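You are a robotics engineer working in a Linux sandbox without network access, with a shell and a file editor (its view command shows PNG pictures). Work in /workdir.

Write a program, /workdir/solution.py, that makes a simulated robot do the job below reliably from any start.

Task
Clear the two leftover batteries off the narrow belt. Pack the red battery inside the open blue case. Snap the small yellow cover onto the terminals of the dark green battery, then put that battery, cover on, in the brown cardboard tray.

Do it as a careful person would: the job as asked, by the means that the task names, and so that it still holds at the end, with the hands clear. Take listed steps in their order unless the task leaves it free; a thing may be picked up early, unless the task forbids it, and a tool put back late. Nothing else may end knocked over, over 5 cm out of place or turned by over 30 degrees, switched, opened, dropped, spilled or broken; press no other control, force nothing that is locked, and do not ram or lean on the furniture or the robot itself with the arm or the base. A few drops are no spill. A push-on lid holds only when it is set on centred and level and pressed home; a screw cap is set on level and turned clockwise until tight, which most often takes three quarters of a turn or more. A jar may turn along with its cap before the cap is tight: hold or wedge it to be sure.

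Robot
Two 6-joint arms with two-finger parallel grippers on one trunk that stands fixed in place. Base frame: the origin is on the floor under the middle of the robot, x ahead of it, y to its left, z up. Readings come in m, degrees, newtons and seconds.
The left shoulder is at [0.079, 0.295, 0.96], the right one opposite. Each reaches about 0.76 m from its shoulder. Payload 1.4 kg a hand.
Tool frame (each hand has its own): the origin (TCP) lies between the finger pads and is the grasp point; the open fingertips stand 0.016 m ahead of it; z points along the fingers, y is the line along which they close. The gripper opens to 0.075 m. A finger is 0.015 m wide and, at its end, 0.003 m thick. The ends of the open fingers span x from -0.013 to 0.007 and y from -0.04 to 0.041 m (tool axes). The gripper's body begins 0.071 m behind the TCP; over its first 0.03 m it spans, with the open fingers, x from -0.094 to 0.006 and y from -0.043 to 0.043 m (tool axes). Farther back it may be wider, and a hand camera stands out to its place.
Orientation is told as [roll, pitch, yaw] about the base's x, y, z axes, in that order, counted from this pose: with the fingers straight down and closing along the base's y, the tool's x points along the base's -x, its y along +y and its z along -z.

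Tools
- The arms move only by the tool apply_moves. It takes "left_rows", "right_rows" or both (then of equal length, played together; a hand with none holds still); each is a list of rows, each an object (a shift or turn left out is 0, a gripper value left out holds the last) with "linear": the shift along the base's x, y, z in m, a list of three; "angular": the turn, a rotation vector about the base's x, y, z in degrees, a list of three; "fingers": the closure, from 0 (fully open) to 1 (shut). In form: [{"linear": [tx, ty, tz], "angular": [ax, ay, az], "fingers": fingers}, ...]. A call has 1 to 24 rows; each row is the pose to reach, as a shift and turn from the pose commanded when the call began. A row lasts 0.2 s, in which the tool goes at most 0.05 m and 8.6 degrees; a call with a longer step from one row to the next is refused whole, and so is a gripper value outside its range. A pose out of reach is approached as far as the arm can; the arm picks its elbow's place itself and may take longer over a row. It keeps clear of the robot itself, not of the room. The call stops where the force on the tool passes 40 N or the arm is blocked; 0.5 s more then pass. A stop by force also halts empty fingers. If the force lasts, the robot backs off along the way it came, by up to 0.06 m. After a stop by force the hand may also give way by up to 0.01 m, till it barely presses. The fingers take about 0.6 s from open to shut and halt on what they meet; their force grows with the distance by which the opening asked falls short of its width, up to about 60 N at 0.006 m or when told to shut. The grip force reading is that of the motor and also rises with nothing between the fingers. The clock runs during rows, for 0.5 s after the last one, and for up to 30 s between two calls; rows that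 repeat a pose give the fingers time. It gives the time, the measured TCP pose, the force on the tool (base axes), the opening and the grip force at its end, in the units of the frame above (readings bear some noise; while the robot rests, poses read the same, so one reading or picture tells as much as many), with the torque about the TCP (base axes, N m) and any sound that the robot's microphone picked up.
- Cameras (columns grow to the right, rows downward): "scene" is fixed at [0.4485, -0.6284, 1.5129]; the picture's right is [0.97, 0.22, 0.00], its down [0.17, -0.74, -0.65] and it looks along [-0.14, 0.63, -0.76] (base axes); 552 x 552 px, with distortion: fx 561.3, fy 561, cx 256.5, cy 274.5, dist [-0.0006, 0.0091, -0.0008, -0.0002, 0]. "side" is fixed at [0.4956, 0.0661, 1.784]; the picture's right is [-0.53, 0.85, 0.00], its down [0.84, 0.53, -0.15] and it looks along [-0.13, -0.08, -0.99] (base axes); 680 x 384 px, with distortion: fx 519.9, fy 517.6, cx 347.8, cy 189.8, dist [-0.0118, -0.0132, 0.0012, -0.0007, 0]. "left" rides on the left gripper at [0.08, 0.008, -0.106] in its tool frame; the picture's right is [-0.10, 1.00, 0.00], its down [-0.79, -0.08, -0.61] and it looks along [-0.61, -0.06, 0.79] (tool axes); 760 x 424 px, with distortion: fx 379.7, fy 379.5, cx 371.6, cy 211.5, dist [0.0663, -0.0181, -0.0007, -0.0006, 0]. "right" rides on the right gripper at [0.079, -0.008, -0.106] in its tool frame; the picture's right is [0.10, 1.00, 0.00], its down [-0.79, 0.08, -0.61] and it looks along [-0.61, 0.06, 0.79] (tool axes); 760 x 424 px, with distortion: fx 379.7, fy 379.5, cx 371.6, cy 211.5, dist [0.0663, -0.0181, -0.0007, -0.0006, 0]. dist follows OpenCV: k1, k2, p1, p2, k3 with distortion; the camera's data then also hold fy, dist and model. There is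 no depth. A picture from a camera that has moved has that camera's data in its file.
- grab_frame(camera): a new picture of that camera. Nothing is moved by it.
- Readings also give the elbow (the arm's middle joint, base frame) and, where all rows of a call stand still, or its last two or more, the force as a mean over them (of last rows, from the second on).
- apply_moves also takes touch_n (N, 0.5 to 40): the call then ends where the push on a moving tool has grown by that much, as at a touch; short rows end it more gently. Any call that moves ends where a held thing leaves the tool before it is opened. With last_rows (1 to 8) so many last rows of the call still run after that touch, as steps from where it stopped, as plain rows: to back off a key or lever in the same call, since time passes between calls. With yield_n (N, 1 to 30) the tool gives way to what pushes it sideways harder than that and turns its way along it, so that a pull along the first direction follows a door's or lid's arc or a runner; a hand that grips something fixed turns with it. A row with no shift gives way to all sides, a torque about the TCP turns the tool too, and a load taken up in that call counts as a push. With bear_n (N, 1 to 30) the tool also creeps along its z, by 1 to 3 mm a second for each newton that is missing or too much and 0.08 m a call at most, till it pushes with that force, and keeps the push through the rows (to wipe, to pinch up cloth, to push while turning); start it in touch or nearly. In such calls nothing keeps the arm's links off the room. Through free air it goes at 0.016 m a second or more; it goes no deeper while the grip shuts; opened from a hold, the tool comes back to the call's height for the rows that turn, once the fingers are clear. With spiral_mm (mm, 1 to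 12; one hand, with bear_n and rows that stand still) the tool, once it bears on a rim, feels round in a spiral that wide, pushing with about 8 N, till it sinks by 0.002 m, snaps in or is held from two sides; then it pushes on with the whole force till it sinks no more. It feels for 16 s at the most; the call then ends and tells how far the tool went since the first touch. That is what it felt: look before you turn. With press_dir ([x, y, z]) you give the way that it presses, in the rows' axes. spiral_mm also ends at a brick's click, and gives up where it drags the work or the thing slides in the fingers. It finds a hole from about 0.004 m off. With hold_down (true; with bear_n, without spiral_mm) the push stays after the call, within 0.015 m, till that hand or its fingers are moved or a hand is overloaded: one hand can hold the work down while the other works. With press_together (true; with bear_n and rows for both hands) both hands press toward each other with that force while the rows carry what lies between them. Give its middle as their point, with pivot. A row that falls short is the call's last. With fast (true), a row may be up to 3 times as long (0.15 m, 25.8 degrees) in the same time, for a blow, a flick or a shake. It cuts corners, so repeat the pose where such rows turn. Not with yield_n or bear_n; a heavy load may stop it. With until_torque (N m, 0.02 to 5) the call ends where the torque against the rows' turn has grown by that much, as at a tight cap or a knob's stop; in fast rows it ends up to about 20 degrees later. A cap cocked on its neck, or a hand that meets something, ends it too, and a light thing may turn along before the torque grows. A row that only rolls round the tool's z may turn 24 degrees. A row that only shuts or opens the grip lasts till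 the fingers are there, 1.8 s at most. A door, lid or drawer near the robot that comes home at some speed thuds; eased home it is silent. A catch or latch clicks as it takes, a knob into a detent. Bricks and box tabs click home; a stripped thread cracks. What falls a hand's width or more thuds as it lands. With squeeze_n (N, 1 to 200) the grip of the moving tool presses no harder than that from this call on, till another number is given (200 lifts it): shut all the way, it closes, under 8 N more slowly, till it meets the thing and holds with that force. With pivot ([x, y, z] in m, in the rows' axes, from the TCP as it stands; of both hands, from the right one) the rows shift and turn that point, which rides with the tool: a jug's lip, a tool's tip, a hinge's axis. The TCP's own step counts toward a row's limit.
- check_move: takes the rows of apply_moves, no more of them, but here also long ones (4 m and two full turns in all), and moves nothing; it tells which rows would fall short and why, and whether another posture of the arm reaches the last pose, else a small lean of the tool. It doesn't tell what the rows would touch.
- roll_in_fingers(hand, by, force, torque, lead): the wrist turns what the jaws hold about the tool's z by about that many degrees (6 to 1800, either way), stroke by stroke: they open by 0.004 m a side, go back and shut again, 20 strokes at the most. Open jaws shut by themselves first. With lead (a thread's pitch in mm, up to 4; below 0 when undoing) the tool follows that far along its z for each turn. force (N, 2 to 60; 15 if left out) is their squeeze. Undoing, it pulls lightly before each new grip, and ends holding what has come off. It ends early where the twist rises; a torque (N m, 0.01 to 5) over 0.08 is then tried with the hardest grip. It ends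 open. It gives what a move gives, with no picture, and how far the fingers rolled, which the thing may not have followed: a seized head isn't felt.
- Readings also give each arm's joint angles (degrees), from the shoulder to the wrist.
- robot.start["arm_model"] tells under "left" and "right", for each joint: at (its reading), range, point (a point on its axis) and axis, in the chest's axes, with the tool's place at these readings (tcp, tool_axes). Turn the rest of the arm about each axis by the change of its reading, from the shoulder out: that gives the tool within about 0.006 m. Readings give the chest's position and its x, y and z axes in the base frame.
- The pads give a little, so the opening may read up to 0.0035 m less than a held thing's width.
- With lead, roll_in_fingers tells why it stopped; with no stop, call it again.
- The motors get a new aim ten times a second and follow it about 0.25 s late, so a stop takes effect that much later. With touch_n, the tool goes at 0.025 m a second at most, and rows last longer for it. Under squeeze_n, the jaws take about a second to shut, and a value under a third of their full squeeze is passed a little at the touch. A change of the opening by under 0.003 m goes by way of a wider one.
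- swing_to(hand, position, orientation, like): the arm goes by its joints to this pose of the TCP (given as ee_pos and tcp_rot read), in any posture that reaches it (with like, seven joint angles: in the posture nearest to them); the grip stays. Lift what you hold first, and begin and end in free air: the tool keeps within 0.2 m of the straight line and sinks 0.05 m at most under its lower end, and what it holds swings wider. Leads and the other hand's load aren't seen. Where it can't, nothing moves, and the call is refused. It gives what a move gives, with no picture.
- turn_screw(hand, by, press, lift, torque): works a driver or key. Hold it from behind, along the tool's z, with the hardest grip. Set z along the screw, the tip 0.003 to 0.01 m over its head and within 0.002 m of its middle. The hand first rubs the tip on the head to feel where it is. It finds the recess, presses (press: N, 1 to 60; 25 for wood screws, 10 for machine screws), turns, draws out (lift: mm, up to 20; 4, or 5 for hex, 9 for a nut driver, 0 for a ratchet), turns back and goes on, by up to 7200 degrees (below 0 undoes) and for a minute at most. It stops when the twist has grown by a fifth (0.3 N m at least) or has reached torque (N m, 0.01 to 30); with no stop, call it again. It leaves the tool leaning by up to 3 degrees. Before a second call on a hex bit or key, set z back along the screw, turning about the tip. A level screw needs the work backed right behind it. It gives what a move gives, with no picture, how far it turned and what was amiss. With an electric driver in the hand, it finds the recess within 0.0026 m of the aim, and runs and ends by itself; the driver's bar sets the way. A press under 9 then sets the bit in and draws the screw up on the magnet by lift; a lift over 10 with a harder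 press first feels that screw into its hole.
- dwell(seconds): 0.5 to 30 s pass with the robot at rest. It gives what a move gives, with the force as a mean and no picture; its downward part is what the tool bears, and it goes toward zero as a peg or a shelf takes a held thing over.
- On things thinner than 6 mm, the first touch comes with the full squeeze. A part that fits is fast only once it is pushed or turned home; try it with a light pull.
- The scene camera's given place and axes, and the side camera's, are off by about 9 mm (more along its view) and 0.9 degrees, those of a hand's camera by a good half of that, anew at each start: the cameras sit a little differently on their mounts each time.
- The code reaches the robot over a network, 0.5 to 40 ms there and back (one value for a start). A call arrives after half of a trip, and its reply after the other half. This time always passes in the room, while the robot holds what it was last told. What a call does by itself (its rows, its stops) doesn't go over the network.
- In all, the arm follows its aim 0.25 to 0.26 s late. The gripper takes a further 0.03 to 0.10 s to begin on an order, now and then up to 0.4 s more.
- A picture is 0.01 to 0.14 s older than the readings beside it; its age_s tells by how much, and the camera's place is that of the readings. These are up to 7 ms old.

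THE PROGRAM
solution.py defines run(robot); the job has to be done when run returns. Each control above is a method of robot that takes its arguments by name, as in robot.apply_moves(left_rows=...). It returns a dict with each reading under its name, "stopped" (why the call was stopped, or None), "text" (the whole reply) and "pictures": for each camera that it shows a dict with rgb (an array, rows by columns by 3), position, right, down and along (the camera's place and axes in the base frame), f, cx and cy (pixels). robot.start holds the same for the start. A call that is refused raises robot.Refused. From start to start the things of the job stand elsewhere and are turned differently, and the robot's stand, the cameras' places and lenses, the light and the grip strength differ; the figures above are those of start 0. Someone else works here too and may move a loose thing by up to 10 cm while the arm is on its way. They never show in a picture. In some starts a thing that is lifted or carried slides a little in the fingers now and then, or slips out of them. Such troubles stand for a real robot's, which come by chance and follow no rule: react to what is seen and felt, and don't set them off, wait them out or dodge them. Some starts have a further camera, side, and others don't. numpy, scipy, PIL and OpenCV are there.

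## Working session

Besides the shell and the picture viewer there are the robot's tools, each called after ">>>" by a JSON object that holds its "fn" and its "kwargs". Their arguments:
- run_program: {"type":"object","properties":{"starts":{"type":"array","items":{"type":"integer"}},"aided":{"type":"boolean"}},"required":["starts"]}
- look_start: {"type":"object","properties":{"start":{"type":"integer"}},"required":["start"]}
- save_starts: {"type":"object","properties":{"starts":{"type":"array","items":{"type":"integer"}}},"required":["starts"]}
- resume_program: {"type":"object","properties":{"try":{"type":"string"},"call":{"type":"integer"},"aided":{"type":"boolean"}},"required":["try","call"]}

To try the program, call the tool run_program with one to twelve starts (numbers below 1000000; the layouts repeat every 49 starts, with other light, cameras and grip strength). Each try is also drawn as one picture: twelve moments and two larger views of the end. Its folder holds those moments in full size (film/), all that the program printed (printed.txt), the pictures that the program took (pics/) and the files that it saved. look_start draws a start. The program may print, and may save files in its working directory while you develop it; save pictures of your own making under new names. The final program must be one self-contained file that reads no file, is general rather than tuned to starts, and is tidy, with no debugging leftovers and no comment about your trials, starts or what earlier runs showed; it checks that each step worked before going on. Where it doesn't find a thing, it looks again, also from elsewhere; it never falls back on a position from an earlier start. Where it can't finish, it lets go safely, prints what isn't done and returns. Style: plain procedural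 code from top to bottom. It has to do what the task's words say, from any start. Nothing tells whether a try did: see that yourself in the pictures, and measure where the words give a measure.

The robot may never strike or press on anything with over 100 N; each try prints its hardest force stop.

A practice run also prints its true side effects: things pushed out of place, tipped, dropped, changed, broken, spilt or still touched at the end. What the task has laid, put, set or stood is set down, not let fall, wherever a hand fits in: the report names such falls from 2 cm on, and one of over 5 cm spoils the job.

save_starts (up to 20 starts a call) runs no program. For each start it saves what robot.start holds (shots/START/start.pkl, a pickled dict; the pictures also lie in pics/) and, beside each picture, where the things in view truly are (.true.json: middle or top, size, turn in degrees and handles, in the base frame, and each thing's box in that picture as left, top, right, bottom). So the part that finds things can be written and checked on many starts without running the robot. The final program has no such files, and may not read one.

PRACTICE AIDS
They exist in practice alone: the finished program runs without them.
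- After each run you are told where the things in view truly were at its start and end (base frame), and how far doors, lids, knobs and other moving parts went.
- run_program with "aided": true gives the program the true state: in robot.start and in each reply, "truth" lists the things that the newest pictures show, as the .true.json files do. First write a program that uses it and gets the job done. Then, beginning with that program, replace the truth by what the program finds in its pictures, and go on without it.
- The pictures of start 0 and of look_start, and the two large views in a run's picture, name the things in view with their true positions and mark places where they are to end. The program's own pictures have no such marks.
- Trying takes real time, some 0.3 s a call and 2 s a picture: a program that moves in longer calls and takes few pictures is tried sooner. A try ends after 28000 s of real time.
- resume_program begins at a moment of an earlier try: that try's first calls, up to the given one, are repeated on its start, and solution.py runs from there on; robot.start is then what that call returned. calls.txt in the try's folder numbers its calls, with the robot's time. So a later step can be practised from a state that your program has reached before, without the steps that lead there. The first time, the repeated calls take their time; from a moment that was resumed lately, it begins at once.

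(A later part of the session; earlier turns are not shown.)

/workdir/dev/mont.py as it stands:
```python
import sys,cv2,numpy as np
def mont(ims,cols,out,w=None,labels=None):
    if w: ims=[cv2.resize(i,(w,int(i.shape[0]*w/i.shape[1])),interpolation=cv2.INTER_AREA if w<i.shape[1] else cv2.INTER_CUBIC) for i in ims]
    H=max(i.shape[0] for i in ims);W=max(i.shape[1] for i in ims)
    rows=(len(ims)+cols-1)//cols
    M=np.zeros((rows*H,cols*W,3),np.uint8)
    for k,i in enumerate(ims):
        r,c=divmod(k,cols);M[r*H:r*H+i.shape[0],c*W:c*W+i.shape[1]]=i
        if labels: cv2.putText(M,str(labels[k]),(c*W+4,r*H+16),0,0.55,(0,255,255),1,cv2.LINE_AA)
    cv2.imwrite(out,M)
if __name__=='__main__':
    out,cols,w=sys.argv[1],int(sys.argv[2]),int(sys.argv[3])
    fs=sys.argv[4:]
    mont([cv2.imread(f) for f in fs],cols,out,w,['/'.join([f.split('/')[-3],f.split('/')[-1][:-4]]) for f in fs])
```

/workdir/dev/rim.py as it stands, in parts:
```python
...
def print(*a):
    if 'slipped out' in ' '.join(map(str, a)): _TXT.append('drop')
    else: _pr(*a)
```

>>> {"fn": "run_program", "kwargs": {"starts": [747508,859279,719230,553447,315252,160775,815233,508468,117754,662508,178414,566629]}}

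```text
start 747508: the program ran to its end; ended at 210 s after 162 calls; force stops 0; side effects: none; picture: runs/045_start747508/film.png
truly, at the start (base frame, m): block battery middle [0.552, 0.094, 0.744], turned 80.0 degrees; blue battery case top [0.529, 0.286, 0.739], turned 141.0 degrees; used battery middle [0.587, 0.026, 0.759], turned 169.0 degrees; shipping tray top [0.556, -0.324, 0.74], turned -59.0 degrees; terminal cover middle [0.52, -0.1, 0.741], turned -90.0 degrees; shipping tray middle [0.556, -0.324, 0.771], turned -59.0 degrees; battery case middle [0.529, 0.286, 0.749], turned 141.0 degrees
truly, at the end (base frame, m): block battery middle [0.529, 0.288, 0.748], turned -127.0 degrees; blue battery case top [0.529, 0.286, 0.739], turned 141.0 degrees; used battery middle [0.541, -0.298, 0.764], turned -148.0 degrees; shipping tray top [0.556, -0.324, 0.74], turned -59.0 degrees; terminal cover middle [0.541, -0.298, 0.791], turned -148.0 degrees; battery case middle [0.529, 0.286, 0.749], turned 141.0 degrees; shipping tray middle [0.556, -0.324, 0.771], turned -59.0 degrees
truly, parts that move: infeed mode selector turns from -35 (shut) to 35 (open) degrees: -35 at the start, -35 to -35 on the way, -35 at the end; infeed start button slides from 0 (shut) to 3 (open) mm: -0 at the start, -0 to -0 on the way, -0 at the end; infeed emergency stop slides from 0 (shut) to 6 (open) mm: 0 at the start, 0 to 0 on the way, 0 at the end

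start 859279: the program ran to its end; ended at 206 s after 156 calls; force stops 0; side effects: none; picture: runs/045_start859279/film.png
truly, at the start (base frame, m): block battery middle [0.513, 0.087, 0.744], turned -153.0 degrees; blue battery case top [0.563, 0.351, 0.738], turned -56.0 degrees; used battery middle [0.48, 0.16, 0.76], turned 81.0 degrees; shipping tray top [0.566, -0.311, 0.74], turned 169.0 degrees; terminal cover middle [0.52, -0.05, 0.741], turned -90.0 degrees; battery case middle [0.563, 0.351, 0.748], turned -56.0 degrees
truly, at the end (base frame, m): block battery middle [0.561, 0.352, 0.748], turned -148.0 degrees; blue battery case top [0.563, 0.351, 0.738], turned -56.0 degrees; used battery middle [0.562, -0.311, 0.764], turned 76.0 degrees; shipping tray top [0.566, -0.311, 0.74], turned 169.0 degrees; terminal cover middle [0.562, -0.311, 0.791], turned -104.0 degrees; battery case middle [0.563, 0.351, 0.748], turned -56.0 degrees; shipping tray middle [0.566, -0.311, 0.771], turned 169.0 degrees
truly, parts that move: infeed start button slides from 0 (shut) to 3 (open) mm: -0 at the start, -0 to -0 on the way, -0 at the end; infeed mode selector turns from -35 (shut) to 35 (open) degrees: -35 at the start, -35 to -35 on the way, -35 at the end; infeed emergency stop slides from 0 (shut) to 6 (open) mm: 0 at the start, 0 to 0 on the way, 0 at the end; infeed main switch turns from 0 (shut) to 90 (open) degrees: 90 at the start, 90 to 90 on the way, 90 at the end
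Setback: stopped in row 8 (left hand): the held thing left the tool; the commanded pose is now the measured one

start 719230: the program ran to its end; ended at 202 s after 162 calls; force stops 0; side effects: none; picture: runs/045_start719230/film.png
truly, at the start (base frame, m): block battery middle [0.61, 0.025, 0.744], turned -177.0 degrees; blue battery case top [0.562, 0.266, 0.738], turned -139.0 degrees; used battery middle [0.578, 0.098, 0.759], turned -29.0 degrees; shipping tray top [0.58, -0.396, 0.739], turned -96.0 degrees; terminal cover middle [0.52, -0.1, 0.741], turned -90.0 degrees; battery case middle [0.562, 0.266, 0.748], turned -139.0 degrees; shipping tray middle [0.58, -0.396, 0.77], turned -96.0 degrees
truly, at the end (base frame, m): block battery middle [0.568, 0.261, 0.748], turned 130.0 degrees; blue battery case top [0.562, 0.266, 0.738], turned -139.0 degrees; used battery middle [0.578, -0.395, 0.763], turned -13.0 degrees; shipping tray top [0.58, -0.396, 0.739], turned -96.0 degrees; terminal cover middle [0.578, -0.395, 0.791], turned 167.0 degrees; shipping tray middle [0.58, -0.396, 0.77], turned -96.0 degrees; battery case middle [0.562, 0.266, 0.748], turned -139.0 degrees

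start 553447: the program ran to its end; ended at 162 s after 126 calls; force stops 0; side effects: none; picture: runs/045_start553447/film.png
truly, at the start (base frame, m): block battery middle [0.512, 0.026, 0.744], turned 70.0 degrees; blue battery case top [0.436, 0.318, 0.739], turned -161.0 degrees; used battery middle [0.447, 0.047, 0.759], turned 88.0 degrees; shipping tray top [0.455, -0.249, 0.74], turned 105.0 degrees; terminal cover middle [0.42, -0.1, 0.741], turned -90.0 degrees; shipping tray middle [0.455, -0.249, 0.771], turned 105.0 degrees; battery case middle [0.436, 0.318, 0.749], turned -161.0 degrees; tape measure middle [0.65, 0.228, 0.768], turned -90.0 degrees
truly, at the end (base frame, m): block battery middle [0.433, 0.317, 0.748], turned 18.0 degrees; blue battery case top [0.436, 0.318, 0.738], turned -161.0 degrees; used battery middle [0.454, -0.247, 0.764], turned -76.0 degrees; shipping tray top [0.455, -0.249, 0.74], turned 105.0 degrees; terminal cover middle [0.454, -0.247, 0.791], turned 104.0 degrees; battery case middle [0.436, 0.318, 0.748], turned -161.0 degrees; shipping tray middle [0.455, -0.249, 0.771], turned 105.0 degrees; tape measure middle [0.65, 0.228, 0.768], turned -90.0 degrees
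truly, parts that move: infeed start button slides from 0 (shut) to 3 (open) mm: -0 at the start, -0 to -0 on the way, -0 at the end; infeed mode selector turns from -35 (shut) to 35 (open) degrees: -35 at the start, -35 to -35 on the way, -35 at the end; infeed emergency stop slides from 0 (shut) to 6 (open) mm: 0 at the start, 0 to 0 on the way, 0 at the end; infeed main switch turns from 0 (shut) to 90 (open) degrees: 90 at the start, 90 to 90 on the way, 90 at the end

start 315252: the program ran to its end; ended at 202 s after 163 calls; force stops 0; side effects: none; picture: runs/045_start315252/film.png
truly, at the start (base frame, m): block battery middle [0.594, 0.113, 0.744], turned -120.0 degrees; blue battery case top [0.546, 0.237, 0.738], turned 67.0 degrees; used battery middle [0.527, 0.024, 0.759], turned -43.0 degrees; shipping tray top [0.544, -0.272, 0.74], turned -89.0 degrees; terminal cover middle [0.52, -0.1, 0.741], turned -90.0 degrees; shipping tray middle [0.544, -0.272, 0.771], turned -89.0 degrees; battery case middle [0.546, 0.237, 0.748], turned 67.0 degrees
truly, at the end (base frame, m): block battery middle [0.541, 0.23, 0.748], turned -107.0 degrees; blue battery case top [0.546, 0.237, 0.738], turned 66.0 degrees; used battery middle [0.543, -0.274, 0.764], turned 4.0 degrees; shipping tray top [0.544, -0.272, 0.74], turned -89.0 degrees; terminal cover middle [0.543, -0.274, 0.791], turned -177.0 degrees; shipping tray middle [0.544, -0.272, 0.771], turned -89.0 degrees; battery case middle [0.546, 0.237, 0.748], turned 66.0 degrees
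truly, parts that move: infeed mode selector turns from -35 (shut) to 35 (open) degrees: -35 at the start, -35 to -35 on the way, -35 at the end; infeed start button slides from 0 (shut) to 3 (open) mm: -0 at the start, -0 to -0 on the way, -0 at the end; infeed emergency stop slides from 0 (shut) to 6 (open) mm: 0 at the start, 0 to 0 on the way, 0 at the end; infeed main switch turns from 0 (shut) to 90 (open) degrees: 90 at the start, 90 to 90 on the way, 90 at the end
Setback: the red battery is not where it was

start 160775: the program ran to its end; ended at 189 s after 145 calls; force stops 0; side effects: none; picture: runs/045_start160775/film.png
truly, at the start (base frame, m): block battery middle [0.544, 0.048, 0.744], turned -88.0 degrees; blue battery case top [0.552, 0.323, 0.738], turned 116.0 degrees; used battery middle [0.524, 0.107, 0.759], turned 172.0 degrees; shipping tray top [0.501, -0.309, 0.74], turned 114.0 degrees; terminal cover middle [0.47, -0.1, 0.741], turned -90.0 degrees; battery case middle [0.552, 0.323, 0.748], turned 116.0 degrees; shipping tray middle [0.501, -0.309, 0.771], turned 114.0 degrees; tape measure middle [0.624, 0.1, 0.768], turned -90.0 degrees
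truly, at the end (base frame, m): block battery middle [0.55, 0.323, 0.748], turned -70.0 degrees; blue battery case top [0.552, 0.323, 0.738], turned 116.0 degrees; used battery middle [0.503, -0.312, 0.764], turned 111.0 degrees; shipping tray top [0.501, -0.309, 0.74], turned 114.0 degrees; terminal cover middle [0.503, -0.312, 0.791], turned -69.0 degrees; shipping tray middle [0.501, -0.309, 0.771], turned 114.0 degrees; battery case middle [0.552, 0.323, 0.748], turned 116.0 degrees
truly, parts that move: infeed start button slides from 0 (shut) to 3 (open) mm: -0 at the start, -0 to -0 on the way, -0 at the end; infeed mode selector turns from -35 (shut) to 35 (open) degrees: -35 at the start, -35 to -35 on the way, -35 at the end; infeed emergency stop slides from 0 (shut) to 6 (open) mm: 0 at the start, 0 to 0 on the way, 0 at the end; infeed main switch turns from 0 (shut) to 90 (open) degrees: 90 at the start, 90 to 90 on the way, 90 at the end

start 815233: the program ran to its end; ended at 174 s after 132 calls; force stops 0; side effects: none; picture: runs/045_start815233/film.png
truly, at the start (base frame, m): block battery middle [0.563, 0.132, 0.744], turned 34.0 degrees; blue battery case top [0.519, 0.375, 0.738], turned -162.0 degrees; used battery middle [0.564, 0.033, 0.759], turned -17.0 degrees; shipping tray top [0.505, -0.306, 0.74], turned -8.0 degrees; terminal cover middle [0.47, -0.05, 0.741], turned -90.0 degrees; shipping tray middle [0.505, -0.306, 0.771], turned -8.0 degrees; battery case middle [0.519, 0.375, 0.748], turned -162.0 degrees
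truly, at the end (base frame, m): block battery middle [0.513, 0.374, 0.748], turned -64.0 degrees; blue battery case top [0.519, 0.375, 0.738], turned -162.0 degrees; used battery middle [0.504, -0.309, 0.764], turned 75.0 degrees; shipping tray top [0.505, -0.306, 0.74], turned -8.0 degrees; terminal cover middle [0.504, -0.309, 0.791], turned 75.0 degrees; shipping tray middle [0.505, -0.306, 0.771], turned -8.0 degrees; battery case middle [0.519, 0.375, 0.748], turned -162.0 degrees
truly, parts that move: infeed mode selector turns from -35 (shut) to 35 (open) degrees: -35 at the start, -35 to -35 on the way, -35 at the end; infeed start button slides from 0 (shut) to 3 (open) mm: -0 at the start, -0 to -0 on the way, -0 at the end; infeed emergency stop slides from 0 (shut) to 6 (open) mm: 0 at the start, 0 to 0 on the way, 0 at the end; infeed main switch turns from 0 (shut) to 90 (open) degrees: 90 at the start, 90 to 90 on the way, 90 at the end

start 508468: the program ran to its end; ended at 165 s after 129 calls; force stops 0; side effects: none; picture: runs/045_start508468/film.png
truly, at the start (base frame, m): block battery middle [0.519, -0.026, 0.744], turned -77.0 degrees; blue battery case top [0.47, 0.278, 0.739], turned -47.0 degrees; used battery middle [0.465, 0.065, 0.759], turned 83.0 degrees; shipping tray top [0.506, -0.425, 0.739], turned -85.0 degrees; terminal cover middle [0.47, -0.15, 0.741], turned -90.0 degrees; battery case middle [0.47, 0.278, 0.749], turned -47.0 degrees; shipping tray middle [0.506, -0.425, 0.77], turned -85.0 degrees
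truly, at the end (base frame, m): block battery middle [0.472, 0.278, 0.748], turned 40.0 degrees; blue battery case top [0.47, 0.278, 0.739], turned -47.0 degrees; used battery middle [0.506, -0.425, 0.764], turned 2.0 degrees; shipping tray top [0.506, -0.425, 0.739], turned -85.0 degrees; terminal cover middle [0.506, -0.425, 0.791], turned -177.0 degrees; battery case middle [0.47, 0.278, 0.749], turned -47.0 degrees; shipping tray middle [0.506, -0.425, 0.77], turned -85.0 degrees
truly, parts that move: infeed start button slides from 0 (shut) to 3 (open) mm: -0 at the start, -0 to -0 on the way, -0 at the end; infeed mode selector turns from -35 (shut) to 35 (open) degrees: -35 at the start, -35 to -35 on the way, -35 at the end; infeed emergency stop slides from 0 (shut) to 6 (open) mm: 0 at the start, 0 to 0 on the way, 0 at the end; infeed main switch turns from 0 (shut) to 90 (open) degrees: 90 at the start, 90 to 90 on the way, 90 at the end

start 117754: the program ran to its end; ended at 281 s after 206 calls; force stops 0; side effects: none; picture: runs/045_start117754/film.png
truly, at the start (base frame, m): block battery middle [0.53, 0.015, 0.744], turned 35.0 degrees; blue battery case top [0.591, 0.18, 0.738], turned -13.0 degrees; used battery middle [0.579, -0.042, 0.759], turned 36.0 degrees; shipping tray top [0.543, -0.29, 0.74], turned -101.0 degrees; terminal cover middle [0.52, -0.15, 0.741], turned -90.0 degrees; shipping tray middle [0.543, -0.29, 0.771], turned -101.0 degrees; battery case middle [0.591, 0.18, 0.748], turned -13.0 degrees
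truly, at the end (base frame, m): block battery middle [0.577, 0.183, 0.748], turned 76.0 degrees; blue battery case top [0.591, 0.18, 0.738], turned -13.0 degrees; used battery middle [0.545, -0.293, 0.764], turned 83.0 degrees; shipping tray top [0.543, -0.29, 0.74], turned -101.0 degrees; terminal cover middle [0.546, -0.293, 0.791], turned 84.0 degrees; shipping tray middle [0.543, -0.29, 0.771], turned -101.0 degrees; battery case middle [0.591, 0.18, 0.748], turned -13.0 degrees
truly, parts that move: infeed mode selector turns from -35 (shut) to 35 (open) degrees: -35 at the start, -35 to -35 on the way, -35 at the end; infeed start button slides from 0 (shut) to 3 (open) mm: -0 at the start, -0 to -0 on the way, -0 at the end; infeed emergency stop slides from 0 (shut) to 6 (open) mm: 0 at the start, 0 to 0 on the way, 0 at the end; infeed main switch turns from 0 (shut) to 90 (open) degrees: 90 at the start, 90 to 90 on the way, 90 at the end
Setback: the red battery is not where it was
Setback: stopped in row 7 (left hand): the held thing left the tool; the commanded pose is now the measured one

start 662508: the program ran to its end; ended at 171 s after 136 calls; force stops 0; side effects: none; picture: runs/045_start662508/film.png
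truly, at the start (base frame, m): block battery middle [0.593, 0.119, 0.744], turned -137.0 degrees; blue battery case top [0.524, 0.277, 0.739], turned 149.0 degrees; used battery middle [0.485, -0.018, 0.759], turned 65.0 degrees; shipping tray top [0.57, -0.361, 0.74], turned 106.0 degrees; terminal cover middle [0.52, -0.15, 0.741], turned -90.0 degrees; battery case middle [0.524, 0.277, 0.749], turned 149.0 degrees; shipping tray middle [0.57, -0.361, 0.771], turned 106.0 degrees
truly, at the end (base frame, m): block battery middle [0.523, 0.278, 0.748], turned -124.0 degrees; blue battery case top [0.524, 0.277, 0.739], turned 149.0 degrees; used battery middle [0.561, -0.333, 0.764], turned 23.0 degrees; shipping tray top [0.57, -0.361, 0.739], turned 106.0 degrees; terminal cover middle [0.561, -0.333, 0.791], turned -156.0 degrees; battery case middle [0.524, 0.277, 0.749], turned 149.0 degrees; shipping tray middle [0.57, -0.361, 0.77], turned 106.0 degrees
truly, parts that move: infeed mode selector turns from -35 (shut) to 35 (open) degrees: -35 at the start, -35 to -35 on the way, -35 at the end; infeed start button slides from 0 (shut) to 3 (open) mm: -0 at the start, -0 to -0 on the way, -0 at the end; infeed emergency stop slides from 0 (shut) to 6 (open) mm: 0 at the start, 0 to 0 on the way, 0 at the end; infeed main switch turns from 0 (shut) to 90 (open) degrees: 90 at the start, 90 to 90 on the way, 90 at the end
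Setback: the red battery is not where it was

start 178414: the program ran to its end; ended at 287 s after 227 calls; force stops 0; side effects: none; picture: runs/045_start178414/film.png
truly, at the start (base frame, m): block battery middle [0.523, 0.174, 0.744], turned -133.0 degrees; blue battery case top [0.51, 0.321, 0.738], turned 57.0 degrees; used battery middle [0.578, 0.089, 0.759], turned -91.0 degrees; shipping tray top [0.497, -0.229, 0.74], turned -104.0 degrees; battery case middle [0.51, 0.321, 0.748], turned 57.0 degrees; terminal cover middle [0.47, -0.05, 0.741], turned -90.0 degrees; shipping tray middle [0.497, -0.229, 0.771], turned -104.0 degrees
truly, at the end (base frame, m): block battery middle [0.508, 0.32, 0.748], turned -31.0 degrees; blue battery case top [0.51, 0.321, 0.738], turned 57.0 degrees; used battery middle [0.498, -0.23, 0.764], turned 166.0 degrees; shipping tray top [0.497, -0.229, 0.74], turned -104.0 degrees; terminal cover middle [0.498, -0.23, 0.791], turned -12.0 degrees; shipping tray middle [0.497, -0.229, 0.771], turned -104.0 degrees; battery case middle [0.51, 0.321, 0.748], turned 57.0 degrees
truly, parts that move: infeed mode selector turns from -35 (shut) to 35 (open) degrees: -35 at the start, -35 to -35 on the way, -35 at the end; infeed start button slides from 0 (shut) to 3 (open) mm: -0 at the start, -0 to -0 on the way, -0 at the end; infeed emergency stop slides from 0 (shut) to 6 (open) mm: 0 at the start, 0 to 0 on the way, 0 at the end; infeed main switch turns from 0 (shut) to 90 (open) degrees: 90 at the start, 90 to 90 on the way, 90 at the end
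Setback: the red battery is not where it was
Setback: stopped in row 13 (left hand): the held thing left the tool; the commanded pose is now the measured one

start 566629: the program ran to its end; ended at 154 s after 126 calls; force stops 0; side effects: none; picture: runs/045_start566629/film.png
truly, at the start (base frame, m): block battery middle [0.423, -0.031, 0.744], turned 131.0 degrees; blue battery case top [0.43, 0.134, 0.738], turned 73.0 degrees; used battery middle [0.5, -0.05, 0.759], turned -30.0 degrees; shipping tray top [0.459, -0.312, 0.74], turned -103.0 degrees; terminal cover middle [0.42, -0.15, 0.741], turned -90.0 degrees; battery case middle [0.43, 0.134, 0.748], turned 73.0 degrees; shipping tray middle [0.459, -0.312, 0.771], turned -103.0 degrees
truly, at the end (base frame, m): block battery middle [0.43, 0.136, 0.748], turned 157.0 degrees; blue battery case top [0.43, 0.134, 0.738], turned 73.0 degrees; used battery middle [0.46, -0.311, 0.764], turned 79.0 degrees; shipping tray top [0.459, -0.312, 0.74], turned -103.0 degrees; terminal cover middle [0.46, -0.311, 0.791], turned -101.0 degrees; shipping tray middle [0.459, -0.312, 0.771], turned -103.0 degrees; battery case middle [0.43, 0.134, 0.748], turned 73.0 degrees
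truly, parts that move: infeed start button slides from 0 (shut) to 3 (open) mm: -0 at the start, -0 to -0 on the way, -0 at the end; infeed mode selector turns from -35 (shut) to 35 (open) degrees: -35 at the start, -35 to -35 on the way, -35 at the end; infeed emergency stop slides from 0 (shut) to 6 (open) mm: 0 at the start, 0 to 0 on the way, 0 at the end; infeed main switch turns from 0 (shut) to 90 (open) degrees: 90 at the start, 90 to 90 on the way, 90 at the end
```

>>> {"fn": "run_program", "kwargs": {"starts": [561064,549338,838665,482295,216521,630946,426389,695718,348558,728664,818570,564219]}}

```text
start 561064: the program ran to its end; ended at 204 s after 159 calls; force stops 0; side effects: none; picture: runs/046_start561064/film.png
truly, at the start (base frame, m): block battery middle [0.494, 0.052, 0.744], turned 25.0 degrees; blue battery case top [0.5, 0.262, 0.738], turned 34.0 degrees; used battery middle [0.452, -0.055, 0.759], turned 2.0 degrees; shipping tray top [0.495, -0.336, 0.74], turned -106.0 degrees; terminal cover middle [0.47, -0.1, 0.741], turned -90.0 degrees; shipping tray middle [0.495, -0.336, 0.771], turned -106.0 degrees; battery case middle [0.5, 0.262, 0.748], turned 34.0 degrees
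truly, at the end (base frame, m): block battery middle [0.499, 0.262, 0.748], turned -52.0 degrees; blue battery case top [0.5, 0.262, 0.738], turned 34.0 degrees; used battery middle [0.495, -0.337, 0.764], turned -105.0 degrees; shipping tray top [0.495, -0.336, 0.74], turned -106.0 degrees; terminal cover middle [0.495, -0.337, 0.791], turned -104.0 degrees; shipping tray middle [0.495, -0.336, 0.771], turned -106.0 degrees; battery case middle [0.5, 0.262, 0.748], turned 34.0 degrees
truly, parts that move: infeed start button slides from 0 (shut) to 3 (open) mm: -0 at the start, -0 to -0 on the way, -0 at the end; infeed mode selector turns from -35 (shut) to 35 (open) degrees: -35 at the start, -35 to -35 on the way, -35 at the end; infeed emergency stop slides from 0 (shut) to 6 (open) mm: 0 at the start, 0 to 0 on the way, 0 at the end
Setback: the red battery is not where it was
Setback: stopped in row 13 (left hand): the held thing left the tool; the commanded pose is now the measured one

start 549338: the program ran to its end; ended at 223 s after 167 calls; force stops 0; side effects: none; picture: runs/046_start549338/film.png
truly, at the start (base frame, m): block battery middle [0.52, 0.158, 0.744], turned -2.0 degrees; blue battery case top [0.512, 0.285, 0.738], turned 18.0 degrees; used battery middle [0.538, -0.042, 0.759], turned -163.0 degrees; shipping tray top [0.503, -0.412, 0.74], turned -84.0 degrees; terminal cover middle [0.47, -0.15, 0.741], turned -90.0 degrees; battery case middle [0.512, 0.285, 0.748], turned 18.0 degrees; shipping tray middle [0.503, -0.412, 0.771], turned -84.0 degrees
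truly, at the end (base frame, m): block battery middle [0.512, 0.286, 0.748], turned -71.0 degrees; blue battery case top [0.512, 0.285, 0.738], turned 18.0 degrees; used battery middle [0.507, -0.414, 0.764], turned 173.0 degrees; shipping tray top [0.503, -0.412, 0.74], turned -84.0 degrees; terminal cover middle [0.507, -0.414, 0.791], turned 173.0 degrees; shipping tray middle [0.503, -0.412, 0.771], turned -84.0 degrees; battery case middle [0.512, 0.285, 0.748], turned 18.0 degrees
truly, parts that move: infeed mode selector turns from -35 (shut) to 35 (open) degrees: -35 at the start, -35 to -35 on the way, -35 at the end; infeed start button slides from 0 (shut) to 3 (open) mm: -0 at the start, -0 to -0 on the way, -0 at the end; infeed emergency stop slides from 0 (shut) to 6 (open) mm: 0 at the start, 0 to 0 on the way, 0 at the end; infeed main switch turns from 0 (shut) to 90 (open) degrees: 90 at the start, 90 to 90 on the way, 90 at the end
Setback: the red battery is not where it was
Setback: the red battery is not where it was
Setback: the fingers have missed the green battery

start 838665: the program ran to its end; ended at 205 s after 163 calls; force stops 0; side effects: none; picture: runs/046_start838665/film.png
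truly, at the start (base frame, m): block battery middle [0.505, 0.16, 0.744], turned 8.0 degrees; blue battery case top [0.595, 0.246, 0.738], turned 9.0 degrees; used battery middle [0.525, -0.029, 0.759], turned -78.0 degrees; shipping tray top [0.575, -0.304, 0.739], turned 179.0 degrees; terminal cover middle [0.52, -0.15, 0.741], turned -90.0 degrees; shipping tray middle [0.575, -0.304, 0.77], turned 179.0 degrees
truly, at the end (base frame, m): block battery middle [0.577, 0.244, 0.748], turned -79.0 degrees; blue battery case top [0.595, 0.246, 0.738], turned 9.0 degrees; used battery middle [0.549, -0.304, 0.763], turned 176.0 degrees; shipping tray top [0.575, -0.304, 0.739], turned 179.0 degrees; terminal cover middle [0.549, -0.304, 0.791], turned 178.0 degrees; shipping tray middle [0.575, -0.304, 0.77], turned 179.0 degrees; battery case middle [0.595, 0.246, 0.748], turned 9.0 degrees
truly, parts that move: infeed mode selector turns from -35 (shut) to 35 (open) degrees: -35 at the start, -35 to -35 on the way, -35 at the end; infeed start button slides from 0 (shut) to 3 (open) mm: -0 at the start, -0 to -0 on the way, -0 at the end; infeed emergency stop slides from 0 (shut) to 6 (open) mm: 0 at the start, 0 to 0 on the way, 0 at the end; infeed main switch turns from 0 (shut) to 90 (open) degrees: 90 at the start, 90 to 90 on the way, 90 at the end

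start 482295: the program ran to its end; ended at 2476 s after 1527 calls; force stops 0; side effects: used battery/cap on the floor; picture: runs/046_start482295/film.png
truly, at the start (base frame, m): block battery middle [0.559, 0.142, 0.744], turned 72.0 degrees; blue battery case top [0.584, 0.243, 0.738], turned 150.0 degrees; used battery middle [0.561, -0.011, 0.759], turned 129.0 degrees; shipping tray top [0.563, -0.234, 0.74], turned 3.0 degrees; terminal cover middle [0.52, -0.1, 0.741], turned -90.0 degrees; shipping tray middle [0.563, -0.234, 0.771], turned 3.0 degrees
truly, at the end (base frame, m): block battery middle [0.572, 0.251, 0.748], turned 146.0 degrees; blue battery case top [0.585, 0.242, 0.738], turned 150.0 degrees; used battery middle [0.561, -0.011, 0.759], turned 129.0 degrees; shipping tray top [0.563, -0.234, 0.74], turned 3.0 degrees; shipping tray middle [0.563, -0.234, 0.771], turned 3.0 degrees; battery case middle [0.585, 0.242, 0.748], turned 150.0 degrees
truly, parts that move: infeed mode selector turns from -35 (shut) to 35 (open) degrees: -35 at the start, -35 to -35 on the way, -35 at the end; infeed start button slides from 0 (shut) to 3 (open) mm: -0 at the start, -0 to -0 on the way, -0 at the end; infeed emergency stop slides from 0 (shut) to 6 (open) mm: 0 at the start, 0 to 0 on the way, 0 at the end; infeed main switch turns from 0 (shut) to 90 (open) degrees: 90 at the start, 90 to 90 on the way, 90 at the end
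Setback: the fingers have missed the cover
Setback: the cover is nowhere to be seen
Setback: the cover is nowhere to be seen
Setback: the cover is nowhere to be seen
Setback: the cover is nowhere to be seen
Setback: the cover is nowhere to be seen
Setback: the cover is nowhere to be seen
Setback: the cover is nowhere to be seen
Setback: the cover is nowhere to be seen
Setback: the cover is nowhere to be seen
Setback: the cover is nowhere to be seen
Setback: the cover is nowhere to be seen
Setback: the cover is nowhere to be seen
Setback: the cover is nowhere to be seen
Setback: the cover is nowhere to be seen
Setback: the cover is nowhere to be seen
Setback: the cover is nowhere to be seen
Setback: the cover is nowhere to be seen
Setback: the cover is nowhere to be seen
Setback: the cover is nowhere to be seen
Setback: the cover is nowhere to be seen
Setback: the cover is nowhere to be seen
Setback: the cover is nowhere to be seen
Not done: the cover is not on the green battery
Not done: the green battery is not in the tray

start 216521: the program ran to its end; ended at 200 s after 160 calls; force stops 0; side effects: none; picture: runs/046_start216521/film.png
truly, at the start (base frame, m): block battery middle [0.439, 0.158, 0.744], turned -100.0 degrees; blue battery case top [0.556, 0.328, 0.738], turned -98.0 degrees; used battery middle [0.549, 0.027, 0.759], turned -53.0 degrees; shipping tray top [0.51, -0.272, 0.74], turned -164.0 degrees; terminal cover middle [0.47, -0.1, 0.741], turned -90.0 degrees; shipping tray middle [0.51, -0.272, 0.771], turned -164.0 degrees; battery case middle [0.556, 0.328, 0.748], turned -98.0 degrees
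truly, at the end (base frame, m): block battery middle [0.555, 0.329, 0.748], turned -12.0 degrees; blue battery case top [0.556, 0.328, 0.738], turned -98.0 degrees; used battery middle [0.507, -0.272, 0.764], turned 23.0 degrees; shipping tray top [0.51, -0.272, 0.74], turned -164.0 degrees; terminal cover middle [0.507, -0.272, 0.791], turned 25.0 degrees; shipping tray middle [0.51, -0.272, 0.771], turned -164.0 degrees; battery case middle [0.556, 0.328, 0.748], turned -98.0 degrees
truly, parts that move: infeed mode selector turns from -35 (shut) to 35 (open) degrees: -35 at the start, -35 to -35 on the way, -35 at the end; infeed start button slides from 0 (shut) to 3 (open) mm: -0 at the start, -0 to -0 on the way, -0 at the end

start 630946: the program ran to its end; ended at 182 s after 139 calls; force stops 0; side effects: none; picture: runs/046_start630946/film.png
truly, at the start (base frame, m): block battery middle [0.418, 0.189, 0.744], turned 69.0 degrees; blue battery case top [0.438, 0.357, 0.739], turned 27.0 degrees; used battery middle [0.447, 0.056, 0.759], turned -56.0 degrees; shipping tray top [0.462, -0.228, 0.739], turned -91.0 degrees; terminal cover middle [0.42, -0.05, 0.741], turned -90.0 degrees; shipping tray middle [0.462, -0.228, 0.77], turned -91.0 degrees; battery case middle [0.438, 0.357, 0.749], turned 27.0 degrees
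truly, at the end (base frame, m): block battery middle [0.439, 0.358, 0.748], turned 116.0 degrees; blue battery case top [0.438, 0.357, 0.738], turned 27.0 degrees; used battery middle [0.462, -0.229, 0.763], turned 91.0 degrees; shipping tray top [0.462, -0.228, 0.739], turned -91.0 degrees; battery case middle [0.438, 0.357, 0.748], turned 27.0 degrees; terminal cover middle [0.462, -0.229, 0.791], turned 92.0 degrees; shipping tray middle [0.462, -0.228, 0.77], turned -91.0 degrees
truly, parts that move: infeed mode selector turns from -35 (shut) to 35 (open) degrees: -35 at the start, -35 to -35 on the way, -35 at the end; infeed start button slides from 0 (shut) to 3 (open) mm: -0 at the start, -0 to -0 on the way, -0 at the end; infeed emergency stop slides from 0 (shut) to 6 (open) mm: 0 at the start, 0 to 0 on the way, 0 at the end; infeed main switch turns from 0 (shut) to 90 (open) degrees: 90 at the start, 90 to 90 on the way, 90 at the end
Setback: the red battery is not where it was

start 426389: the program ran to its end; ended at 185 s after 139 calls; force stops 0; side effects: none; picture: runs/046_start426389/film.png
truly, at the start (base frame, m): block battery middle [0.524, -0.002, 0.744], turned -39.0 degrees; blue battery case top [0.489, 0.295, 0.738], turned -28.0 degrees; used battery middle [0.52, -0.089, 0.759], turned 60.0 degrees; shipping tray top [0.518, -0.328, 0.74], turned -175.0 degrees; terminal cover middle [0.47, -0.1, 0.741], turned -90.0 degrees; shipping tray middle [0.518, -0.328, 0.771], turned -175.0 degrees; battery case middle [0.489, 0.295, 0.748], turned -28.0 degrees
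truly, at the end (base frame, m): block battery middle [0.49, 0.295, 0.748], turned 69.0 degrees; blue battery case top [0.489, 0.295, 0.738], turned -28.0 degrees; used battery middle [0.516, -0.328, 0.764], turned 10.0 degrees; shipping tray top [0.518, -0.328, 0.74], turned -175.0 degrees; terminal cover middle [0.516, -0.328, 0.791], turned -171.0 degrees; battery case middle [0.489, 0.295, 0.748], turned -28.0 degrees; shipping tray middle [0.518, -0.328, 0.771], turned -175.0 degrees
truly, parts that move: infeed start button slides from 0 (shut) to 3 (open) mm: -0 at the start, -0 to -0 on the way, -0 at the end; infeed emergency stop slides from 0 (shut) to 6 (open) mm: 0 at the start, 0 to 0 on the way, 0 at the end; infeed mode selector turns from -35 (shut) to 35 (open) degrees: -35 at the start, -35 to -35 on the way, -35 at the end; infeed main switch turns from 0 (shut) to 90 (open) degrees: 90 at the start, 90 to 90 on the way, 90 at the end
Setback: the red battery is not where it was

start 695718: the program ran to its end; ended at 176 s after 132 calls; force stops 0; side effects: none; picture: runs/046_start695718/film.png
truly, at the start (base frame, m): block battery middle [0.45, -0.006, 0.744], turned -138.0 degrees; blue battery case top [0.426, 0.221, 0.739], turned -130.0 degrees; used battery middle [0.519, -0.028, 0.759], turned -134.0 degrees; shipping tray top [0.449, -0.417, 0.74], turned -84.0 degrees; terminal cover middle [0.42, -0.15, 0.741], turned -90.0 degrees; shipping tray middle [0.449, -0.417, 0.771], turned -84.0 degrees; battery case middle [0.426, 0.221, 0.749], turned -130.0 degrees
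truly, at the end (base frame, m): block battery middle [0.426, 0.222, 0.748], turned 142.0 degrees; blue battery case top [0.426, 0.221, 0.739], turned -130.0 degrees; used battery middle [0.448, -0.419, 0.764], turned -164.0 degrees; shipping tray top [0.449, -0.417, 0.74], turned -84.0 degrees; terminal cover middle [0.448, -0.419, 0.791], turned -164.0 degrees; shipping tray middle [0.449, -0.417, 0.771], turned -84.0 degrees; battery case middle [0.426, 0.221, 0.749], turned -130.0 degrees
truly, parts that move: infeed start button slides from 0 (shut) to 3 (open) mm: -0 at the start, -0 to -0 on the way, -0 at the end; infeed mode selector turns from -35 (shut) to 35 (open) degrees: -35 at the start, -35 to -35 on the way, -35 at the end; infeed emergency stop slides from 0 (shut) to 6 (open) mm: 0 at the start, 0 to 0 on the way, 0 at the end; infeed main switch turns from 0 (shut) to 90 (open) degrees: 90 at the start, 90 to 90 on the way, 90 at the end
Setback: the red battery is not where it was

start 348558: the program ran to its end; ended at 230 s after 179 calls; force stops 0; side effects: none; picture: runs/046_start348558/film.png
truly, at the start (base frame, m): block battery middle [0.481, 0.098, 0.744], turned -75.0 degrees; blue battery case top [0.462, 0.334, 0.738], turned -5.0 degrees; used battery middle [0.471, -0.093, 0.759], turned -77.0 degrees; shipping tray top [0.464, -0.371, 0.74], turned 114.0 degrees; terminal cover middle [0.42, -0.1, 0.741], turned -90.0 degrees; battery case middle [0.462, 0.334, 0.748], turned -5.0 degrees; shipping tray middle [0.464, -0.371, 0.771], turned 114.0 degrees
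truly, at the end (base frame, m): block battery middle [0.462, 0.334, 0.748], turned 87.0 degrees; blue battery case top [0.462, 0.334, 0.738], turned -5.0 degrees; used battery middle [0.464, -0.371, 0.764], turned 104.0 degrees; shipping tray top [0.464, -0.371, 0.74], turned 114.0 degrees; terminal cover middle [0.465, -0.371, 0.791], turned 104.0 degrees; shipping tray middle [0.464, -0.371, 0.771], turned 114.0 degrees; battery case middle [0.462, 0.334, 0.748], turned -5.0 degrees; tape measure middle [0.65, 0.281, 0.768], turned -90.0 degrees
truly, parts that move: infeed mode selector turns from -35 (shut) to 35 (open) degrees: -35 at the start, -35 to -35 on the way, -35 at the end; infeed start button slides from 0 (shut) to 3 (open) mm: -0 at the start, -0 to -0 on the way, -0 at the end
Setback: stopped in row 8 (left hand): the held thing left the tool; the commanded pose is now the measured one
Setback: the red battery is not where it was

start 728664: the program ran to its end; ended at 177 s after 143 calls; force stops 0; side effects: none; picture: runs/046_start728664/film.png
truly, at the start (base frame, m): block battery middle [0.431, 0.112, 0.744], turned 4.0 degrees; blue battery case top [0.488, 0.378, 0.739], turned -157.0 degrees; used battery middle [0.513, -0.035, 0.759], turned -173.0 degrees; shipping tray top [0.498, -0.341, 0.74], turned -178.0 degrees; terminal cover middle [0.47, -0.05, 0.741], turned -90.0 degrees; battery case middle [0.488, 0.378, 0.749], turned -157.0 degrees; shipping tray middle [0.498, -0.341, 0.771], turned -178.0 degrees
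truly, at the end (base frame, m): block battery middle [0.489, 0.38, 0.748], turned -73.0 degrees; blue battery case top [0.488, 0.378, 0.738], turned -157.0 degrees; used battery middle [0.502, -0.341, 0.764], turned 101.0 degrees; shipping tray top [0.498, -0.341, 0.74], turned -178.0 degrees; terminal cover middle [0.502, -0.341, 0.791], turned 101.0 degrees; shipping tray middle [0.498, -0.341, 0.771], turned -178.0 degrees; battery case middle [0.488, 0.378, 0.748], turned -157.0 degrees
truly, parts that move: infeed mode selector turns from -35 (shut) to 35 (open) degrees: -35 at the start, -35 to -35 on the way, -35 at the end; infeed start button slides from 0 (shut) to 3 (open) mm: -0 at the start, -0 to -0 on the way, -0 at the end; infeed emergency stop slides from 0 (shut) to 6 (open) mm: 0 at the start, 0 to 0 on the way, 0 at the end
Setback: stopped in row 7 (left hand): the held thing left the tool; the commanded pose is now the measured one

start 818570: the program ran to its end; ended at 186 s after 141 calls; force stops 0; side effects: none; picture: runs/046_start818570/film.png
truly, at the start (base frame, m): block battery middle [0.571, 0.167, 0.744], turned -56.0 degrees; blue battery case top [0.552, 0.349, 0.738], turned 171.0 degrees; used battery middle [0.502, -0.092, 0.759], turned -80.0 degrees; shipping tray top [0.543, -0.297, 0.74], turned -80.0 degrees; terminal cover middle [0.52, -0.05, 0.741], turned -90.0 degrees; battery case middle [0.552, 0.349, 0.748], turned 171.0 degrees; shipping tray middle [0.543, -0.297, 0.771], turned -80.0 degrees
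truly, at the end (base frame, m): block battery middle [0.539, 0.351, 0.748], turned 79.0 degrees; blue battery case top [0.552, 0.349, 0.738], turned 171.0 degrees; used battery middle [0.545, -0.297, 0.764], turned -179.0 degrees; shipping tray top [0.543, -0.297, 0.74], turned -80.0 degrees; terminal cover middle [0.545, -0.297, 0.791], turned -179.0 degrees; shipping tray middle [0.543, -0.297, 0.771], turned -80.0 degrees; battery case middle [0.552, 0.349, 0.748], turned 171.0 degrees
truly, parts that move: infeed mode selector turns from -35 (shut) to 35 (open) degrees: -35 at the start, -35 to -35 on the way, -35 at the end; infeed start button slides from 0 (shut) to 3 (open) mm: -0 at the start, -0 to -0 on the way, -0 at the end; infeed emergency stop slides from 0 (shut) to 6 (open) mm: 0 at the start, 0 to 0 on the way, 0 at the end; infeed main switch turns from 0 (shut) to 90 (open) degrees: 90 at the start, 90 to 90 on the way, 90 at the end
Setback: the red battery is not where it was

start 564219: the program ran to its end; ended at 163 s after 136 calls; force stops 0; side effects: none; picture: runs/046_start564219/film.png
truly, at the start (base frame, m): block battery middle [0.478, 0.031, 0.744], turned 129.0 degrees; blue battery case top [0.494, 0.276, 0.738], turned -4.0 degrees; used battery middle [0.522, -0.059, 0.759], turned -87.0 degrees; shipping tray top [0.525, -0.399, 0.739], turned 86.0 degrees; terminal cover middle [0.47, -0.15, 0.741], turned -90.0 degrees; battery case middle [0.494, 0.276, 0.748], turned -4.0 degrees; shipping tray middle [0.525, -0.399, 0.77], turned 86.0 degrees
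truly, at the end (base frame, m): block battery middle [0.496, 0.278, 0.748], turned 87.0 degrees; blue battery case top [0.494, 0.276, 0.738], turned -4.0 degrees; used battery middle [0.526, -0.4, 0.763], turned 85.0 degrees; shipping tray top [0.525, -0.399, 0.739], turned 86.0 degrees; terminal cover middle [0.526, -0.4, 0.791], turned 84.0 degrees; battery case middle [0.494, 0.276, 0.748], turned -4.0 degrees; shipping tray middle [0.525, -0.399, 0.77], turned 86.0 degrees
truly, parts that move: infeed mode selector turns from -35 (shut) to 35 (open) degrees: -35 at the start, -35 to -35 on the way, -35 at the end; infeed start button slides from 0 (shut) to 3 (open) mm: -0 at the start, -0 to -0 on the way, -0 at the end; infeed emergency stop slides from 0 (shut) to 6 (open) mm: 0 at the start, 0 to 0 on the way, 0 at the end; infeed main switch turns from 0 (shut) to 90 (open) degrees: 90 at the start, 90 to 90 on the way, 90 at the end
```

```bash
cat /tmp/d2.txt; cd /workdir/runs; for s in 859279 117754 178414; do echo $s $(grep "swing" 045_start$s/calls.txt); done
```

```text
moves [ 0  0  0 28 54 44 27 13  4]
859279 30 42.7 s swing_to
117754 40 59.5 s swing_to
178414 37 52.6 s swing_to
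```

```bash
cd /workdir/dev; cat > pp.py <<'E'
import glob,cv2,sys
from mont import mont
d='/workdir/runs/'+sys.argv[1];a,b=int(sys.argv[2]),int(sys.argv[3]);w=int(sys.argv[4])
fs=sorted(glob.glob(d+'/pics/*.png'),key=lambda f:int(f.split('/')[-1].split('_')[0]))
fs=[f for f in fs if not f.split('/')[-1].startswith('000_')]
G=[l.split() for l in open(d+'/calls.txt') if 'grab' in l]
print(len(fs),len(G))
sel=[(f,g) for f,g in zip(fs,G) if a<=int(g[0])<=b]
print([(g[0],f.split('/')[-1]) for f,g in sel])
mont([cv2.resize(cv2.imread(f),(w,w*424//760),interpolation=cv2.INTER_AREA) for f,g in sel],1520//w,'/workdir/dev/m.png',None,['#%s %ss'%(g[0],g[1]) for f,g in sel])
E
grep -m3 dwell ../runs/046_start482295/calls.txt; grep dwell ../runs/046_start549338/calls.txt; n=$(grep -m1 dwell ../runs/046_start482295/calls.txt | cut -d' ' -f1); python3 pp.py 046_start482295 $((n-32)) $((n+8)) 500; sed -n "$((n-25)),$((n))p" ../runs/046_start482295/calls.txt | tr '\n' ';'
```

```text
66 85.0 s dwell
133 197.8 s dwell
196 301.0 s dwell
13 21.4 s dwell
18 29.2 s dwell
76 108.8 s dwell
636 636
[('37', '045_left.png'), ('47', '057_left.png'), ('50', '061_left.png'), ('54', '066_left.png'), ('58', '070_left.png'), ('71', '086_right.png'), ('73', '089_right.png')]
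41 52.4 s apply_moves;42 53.5 s apply_moves;43 54.4 s apply_moves;44 55.9 s apply_moves;45 57.2 s apply_moves;46 59.1 s apply_moves;47 59.1 s grab_frame;48 66.6 s apply_moves;49 67.5 s apply_moves;50 67.5 s grab_frame;51 69.8 s apply_moves;52 71.1 s apply_moves;53 72.2 s apply_moves;54 72.2 s grab_frame;55 73.9 s apply_moves;56 75.0 s apply_moves;57 75.9 s apply_moves;58 75.9 s grab_frame;59 77.2 s apply_moves;60 78.1 s apply_moves;61 79.0 s apply_moves;62 80.1 s apply_moves;63 81.3 s apply_moves;64 82.7 s apply_moves;65 84.0 s apply_moves;66 85.0 s dwell;
```

View /workdir/dev/m.png

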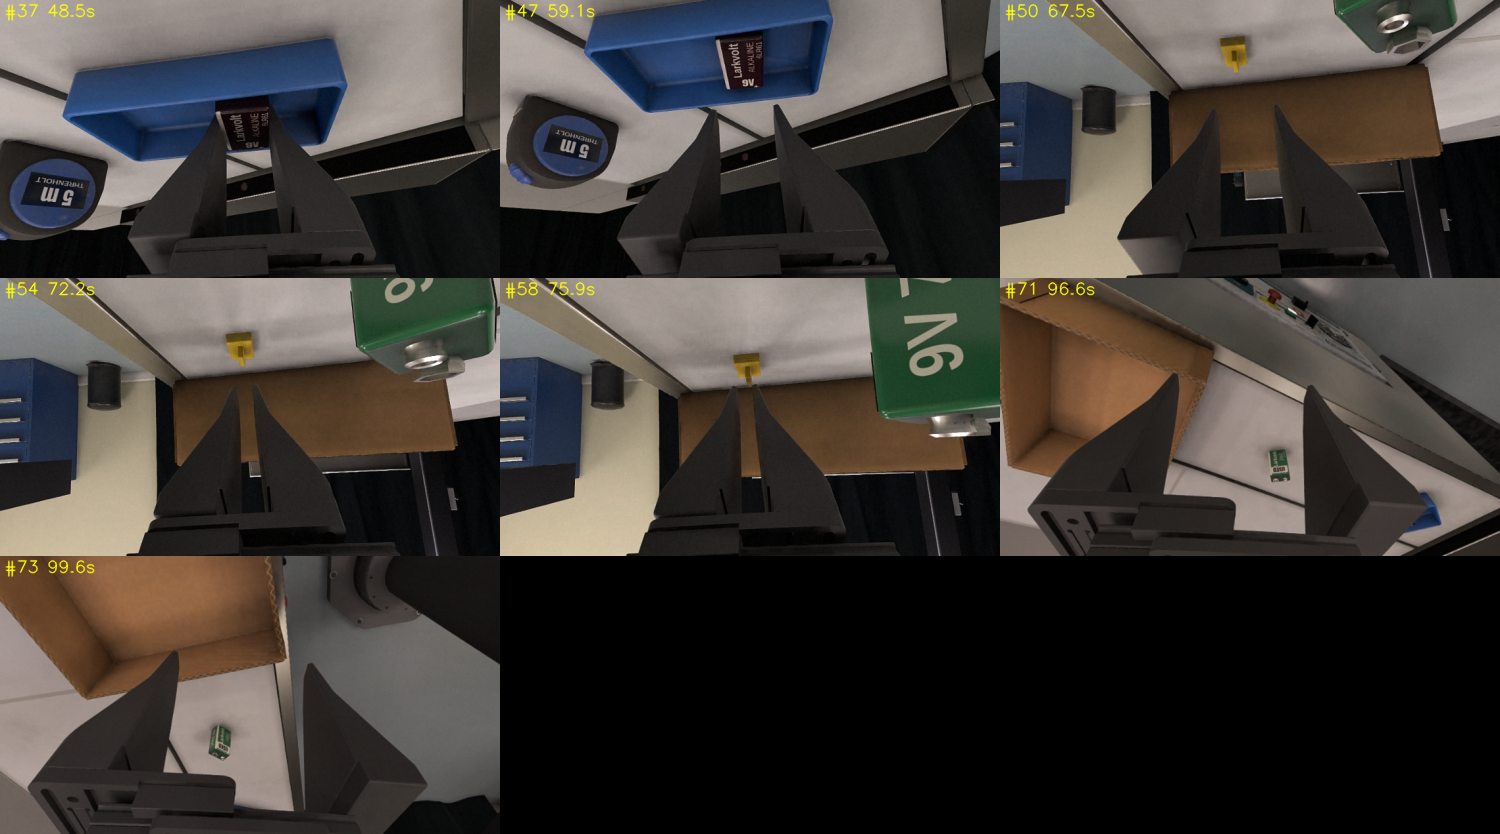

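```bash
cd /workdir; cat > solution.py <<'E'
def run(robot):
    s = robot.start
    print({k: s[k] for k in s if k.startswith('left') or k in ('heard', 'stopped')})
    r = robot.grab_frame(camera="left")
    print([(t.get('name'), t.get('centre'), t.get('turn')) for t in r['truth']] if isinstance(r['truth'], list) else {k: v.get('centre') for k, v in r['truth'].items()})
    robot.grab_frame(camera="scene")
E
```

```text
(no output)
```

>>> {"fn": "resume_program", "kwargs": {"try": "046_start482295", "call": 63, "aided": true}}

```text
start 482295: the program ran to its end; ended at 81 s after 2 calls; force stops 0; side effects: used battery/cap is still touched; picture: runs/047_start482295/film.png
truly, at the start (base frame, m): block battery middle [0.559, 0.142, 0.744], turned 72.0 degrees; blue battery case top [0.584, 0.243, 0.738], turned 150.0 degrees; used battery middle [0.561, -0.011, 0.759], turned 129.0 degrees; shipping tray top [0.563, -0.234, 0.74], turned 3.0 degrees; terminal cover middle [0.52, -0.1, 0.741], turned -90.0 degrees; shipping tray middle [0.563, -0.234, 0.771], turned 3.0 degrees
truly, at the end (base frame, m): block battery middle [0.572, 0.251, 0.748], turned 146.0 degrees; blue battery case top [0.585, 0.242, 0.738], turned 150.0 degrees; used battery middle [0.561, -0.011, 0.759], turned 129.0 degrees; shipping tray top [0.563, -0.234, 0.74], turned 3.0 degrees; terminal cover middle [0.52, -0.1, 0.741], turned -90.0 degrees; shipping tray middle [0.563, -0.234, 0.771], turned 3.0 degrees; battery case middle [0.585, 0.242, 0.748], turned 150.0 degrees; infeed emergency stop middle [0.424, -0.071, 0.403], slid to 0.0 (shut 0.0, open 0.006); infeed start button middle [0.435, -0.018, 0.4], slid to -0.0 (shut 0.0, open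 0.003); tape measure middle [0.75, 0.221, 0.768], turned -90.0 degrees; infeed main switch middle [0.427, -0.154, 0.387], turned to 90.0 degrees (shut 0.0, open 90.0); infeed mode selector middle [0.43, 0.037, 0.395], turned to -35.0 degrees (shut -35.0, open 35.0)
truly, parts that move: infeed mode selector turns from -35 (shut) to 35 (open) degrees: -35 at the start, -35 to -35 on the way, -35 at the end; infeed start button slides from 0 (shut) to 3 (open) mm: -0 at the start, -0 to -0 on the way, -0 at the end; infeed emergency stop slides from 0 (shut) to 6 (open) mm: 0 at the start, 0 to 0 on the way, 0 at the end; infeed cooling fan turns from 0 (shut) to 360 (open) degrees: -0 at the start, -0 to -0 on the way, -0 at the end; infeed main switch turns from 0 (shut) to 90 (open) degrees: 90 at the start, 90 to 90 on the way, 90 at the end
{'stopped': None, 'left_ee_pos': [0.5261, -0.1036, 0.7659], 'left_tcp_rot': [2.8, -47.1, -93.8], 'left_ft_force': [3.9, -2.1, 3.6], 'left_torque': [0.05, 0.09, 0.02], 'left_opening': 0.0088, 'left_grasp_force': 0.0, 'left_joint angles': [33.9, 74.7, 0.0, 41.6, 32.7, 52.5, -48.0], 'left_elbow': [0.2879, 0.147, 1.0288], "left joints allow a turn about the tool's z of": [70.0, -20.0]}
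[('block battery', [0.572, 0.251, 0.748], None), ('blue battery case', None, None), ('used battery', [0.561, -0.011, 0.759], None), ('shipping tray', None, None), ('terminal cover', [0.52, -0.1, 0.741], None), ('shipping tray', [0.563, -0.234, 0.771], None), ('battery case', [0.585, 0.242, 0.748], None), ('infeed emergency stop', [0.424, -0.071, 0.403], None), ('infeed start button', [0.435, -0.018, 0.4], None), ('tape measure', [0.75, 0.221, 0.768], None), ('infeed main switch', [0.427, -0.154, 0.387], None), ('infeed mode selector', [0.43, 0.037, 0.395], None)]
```

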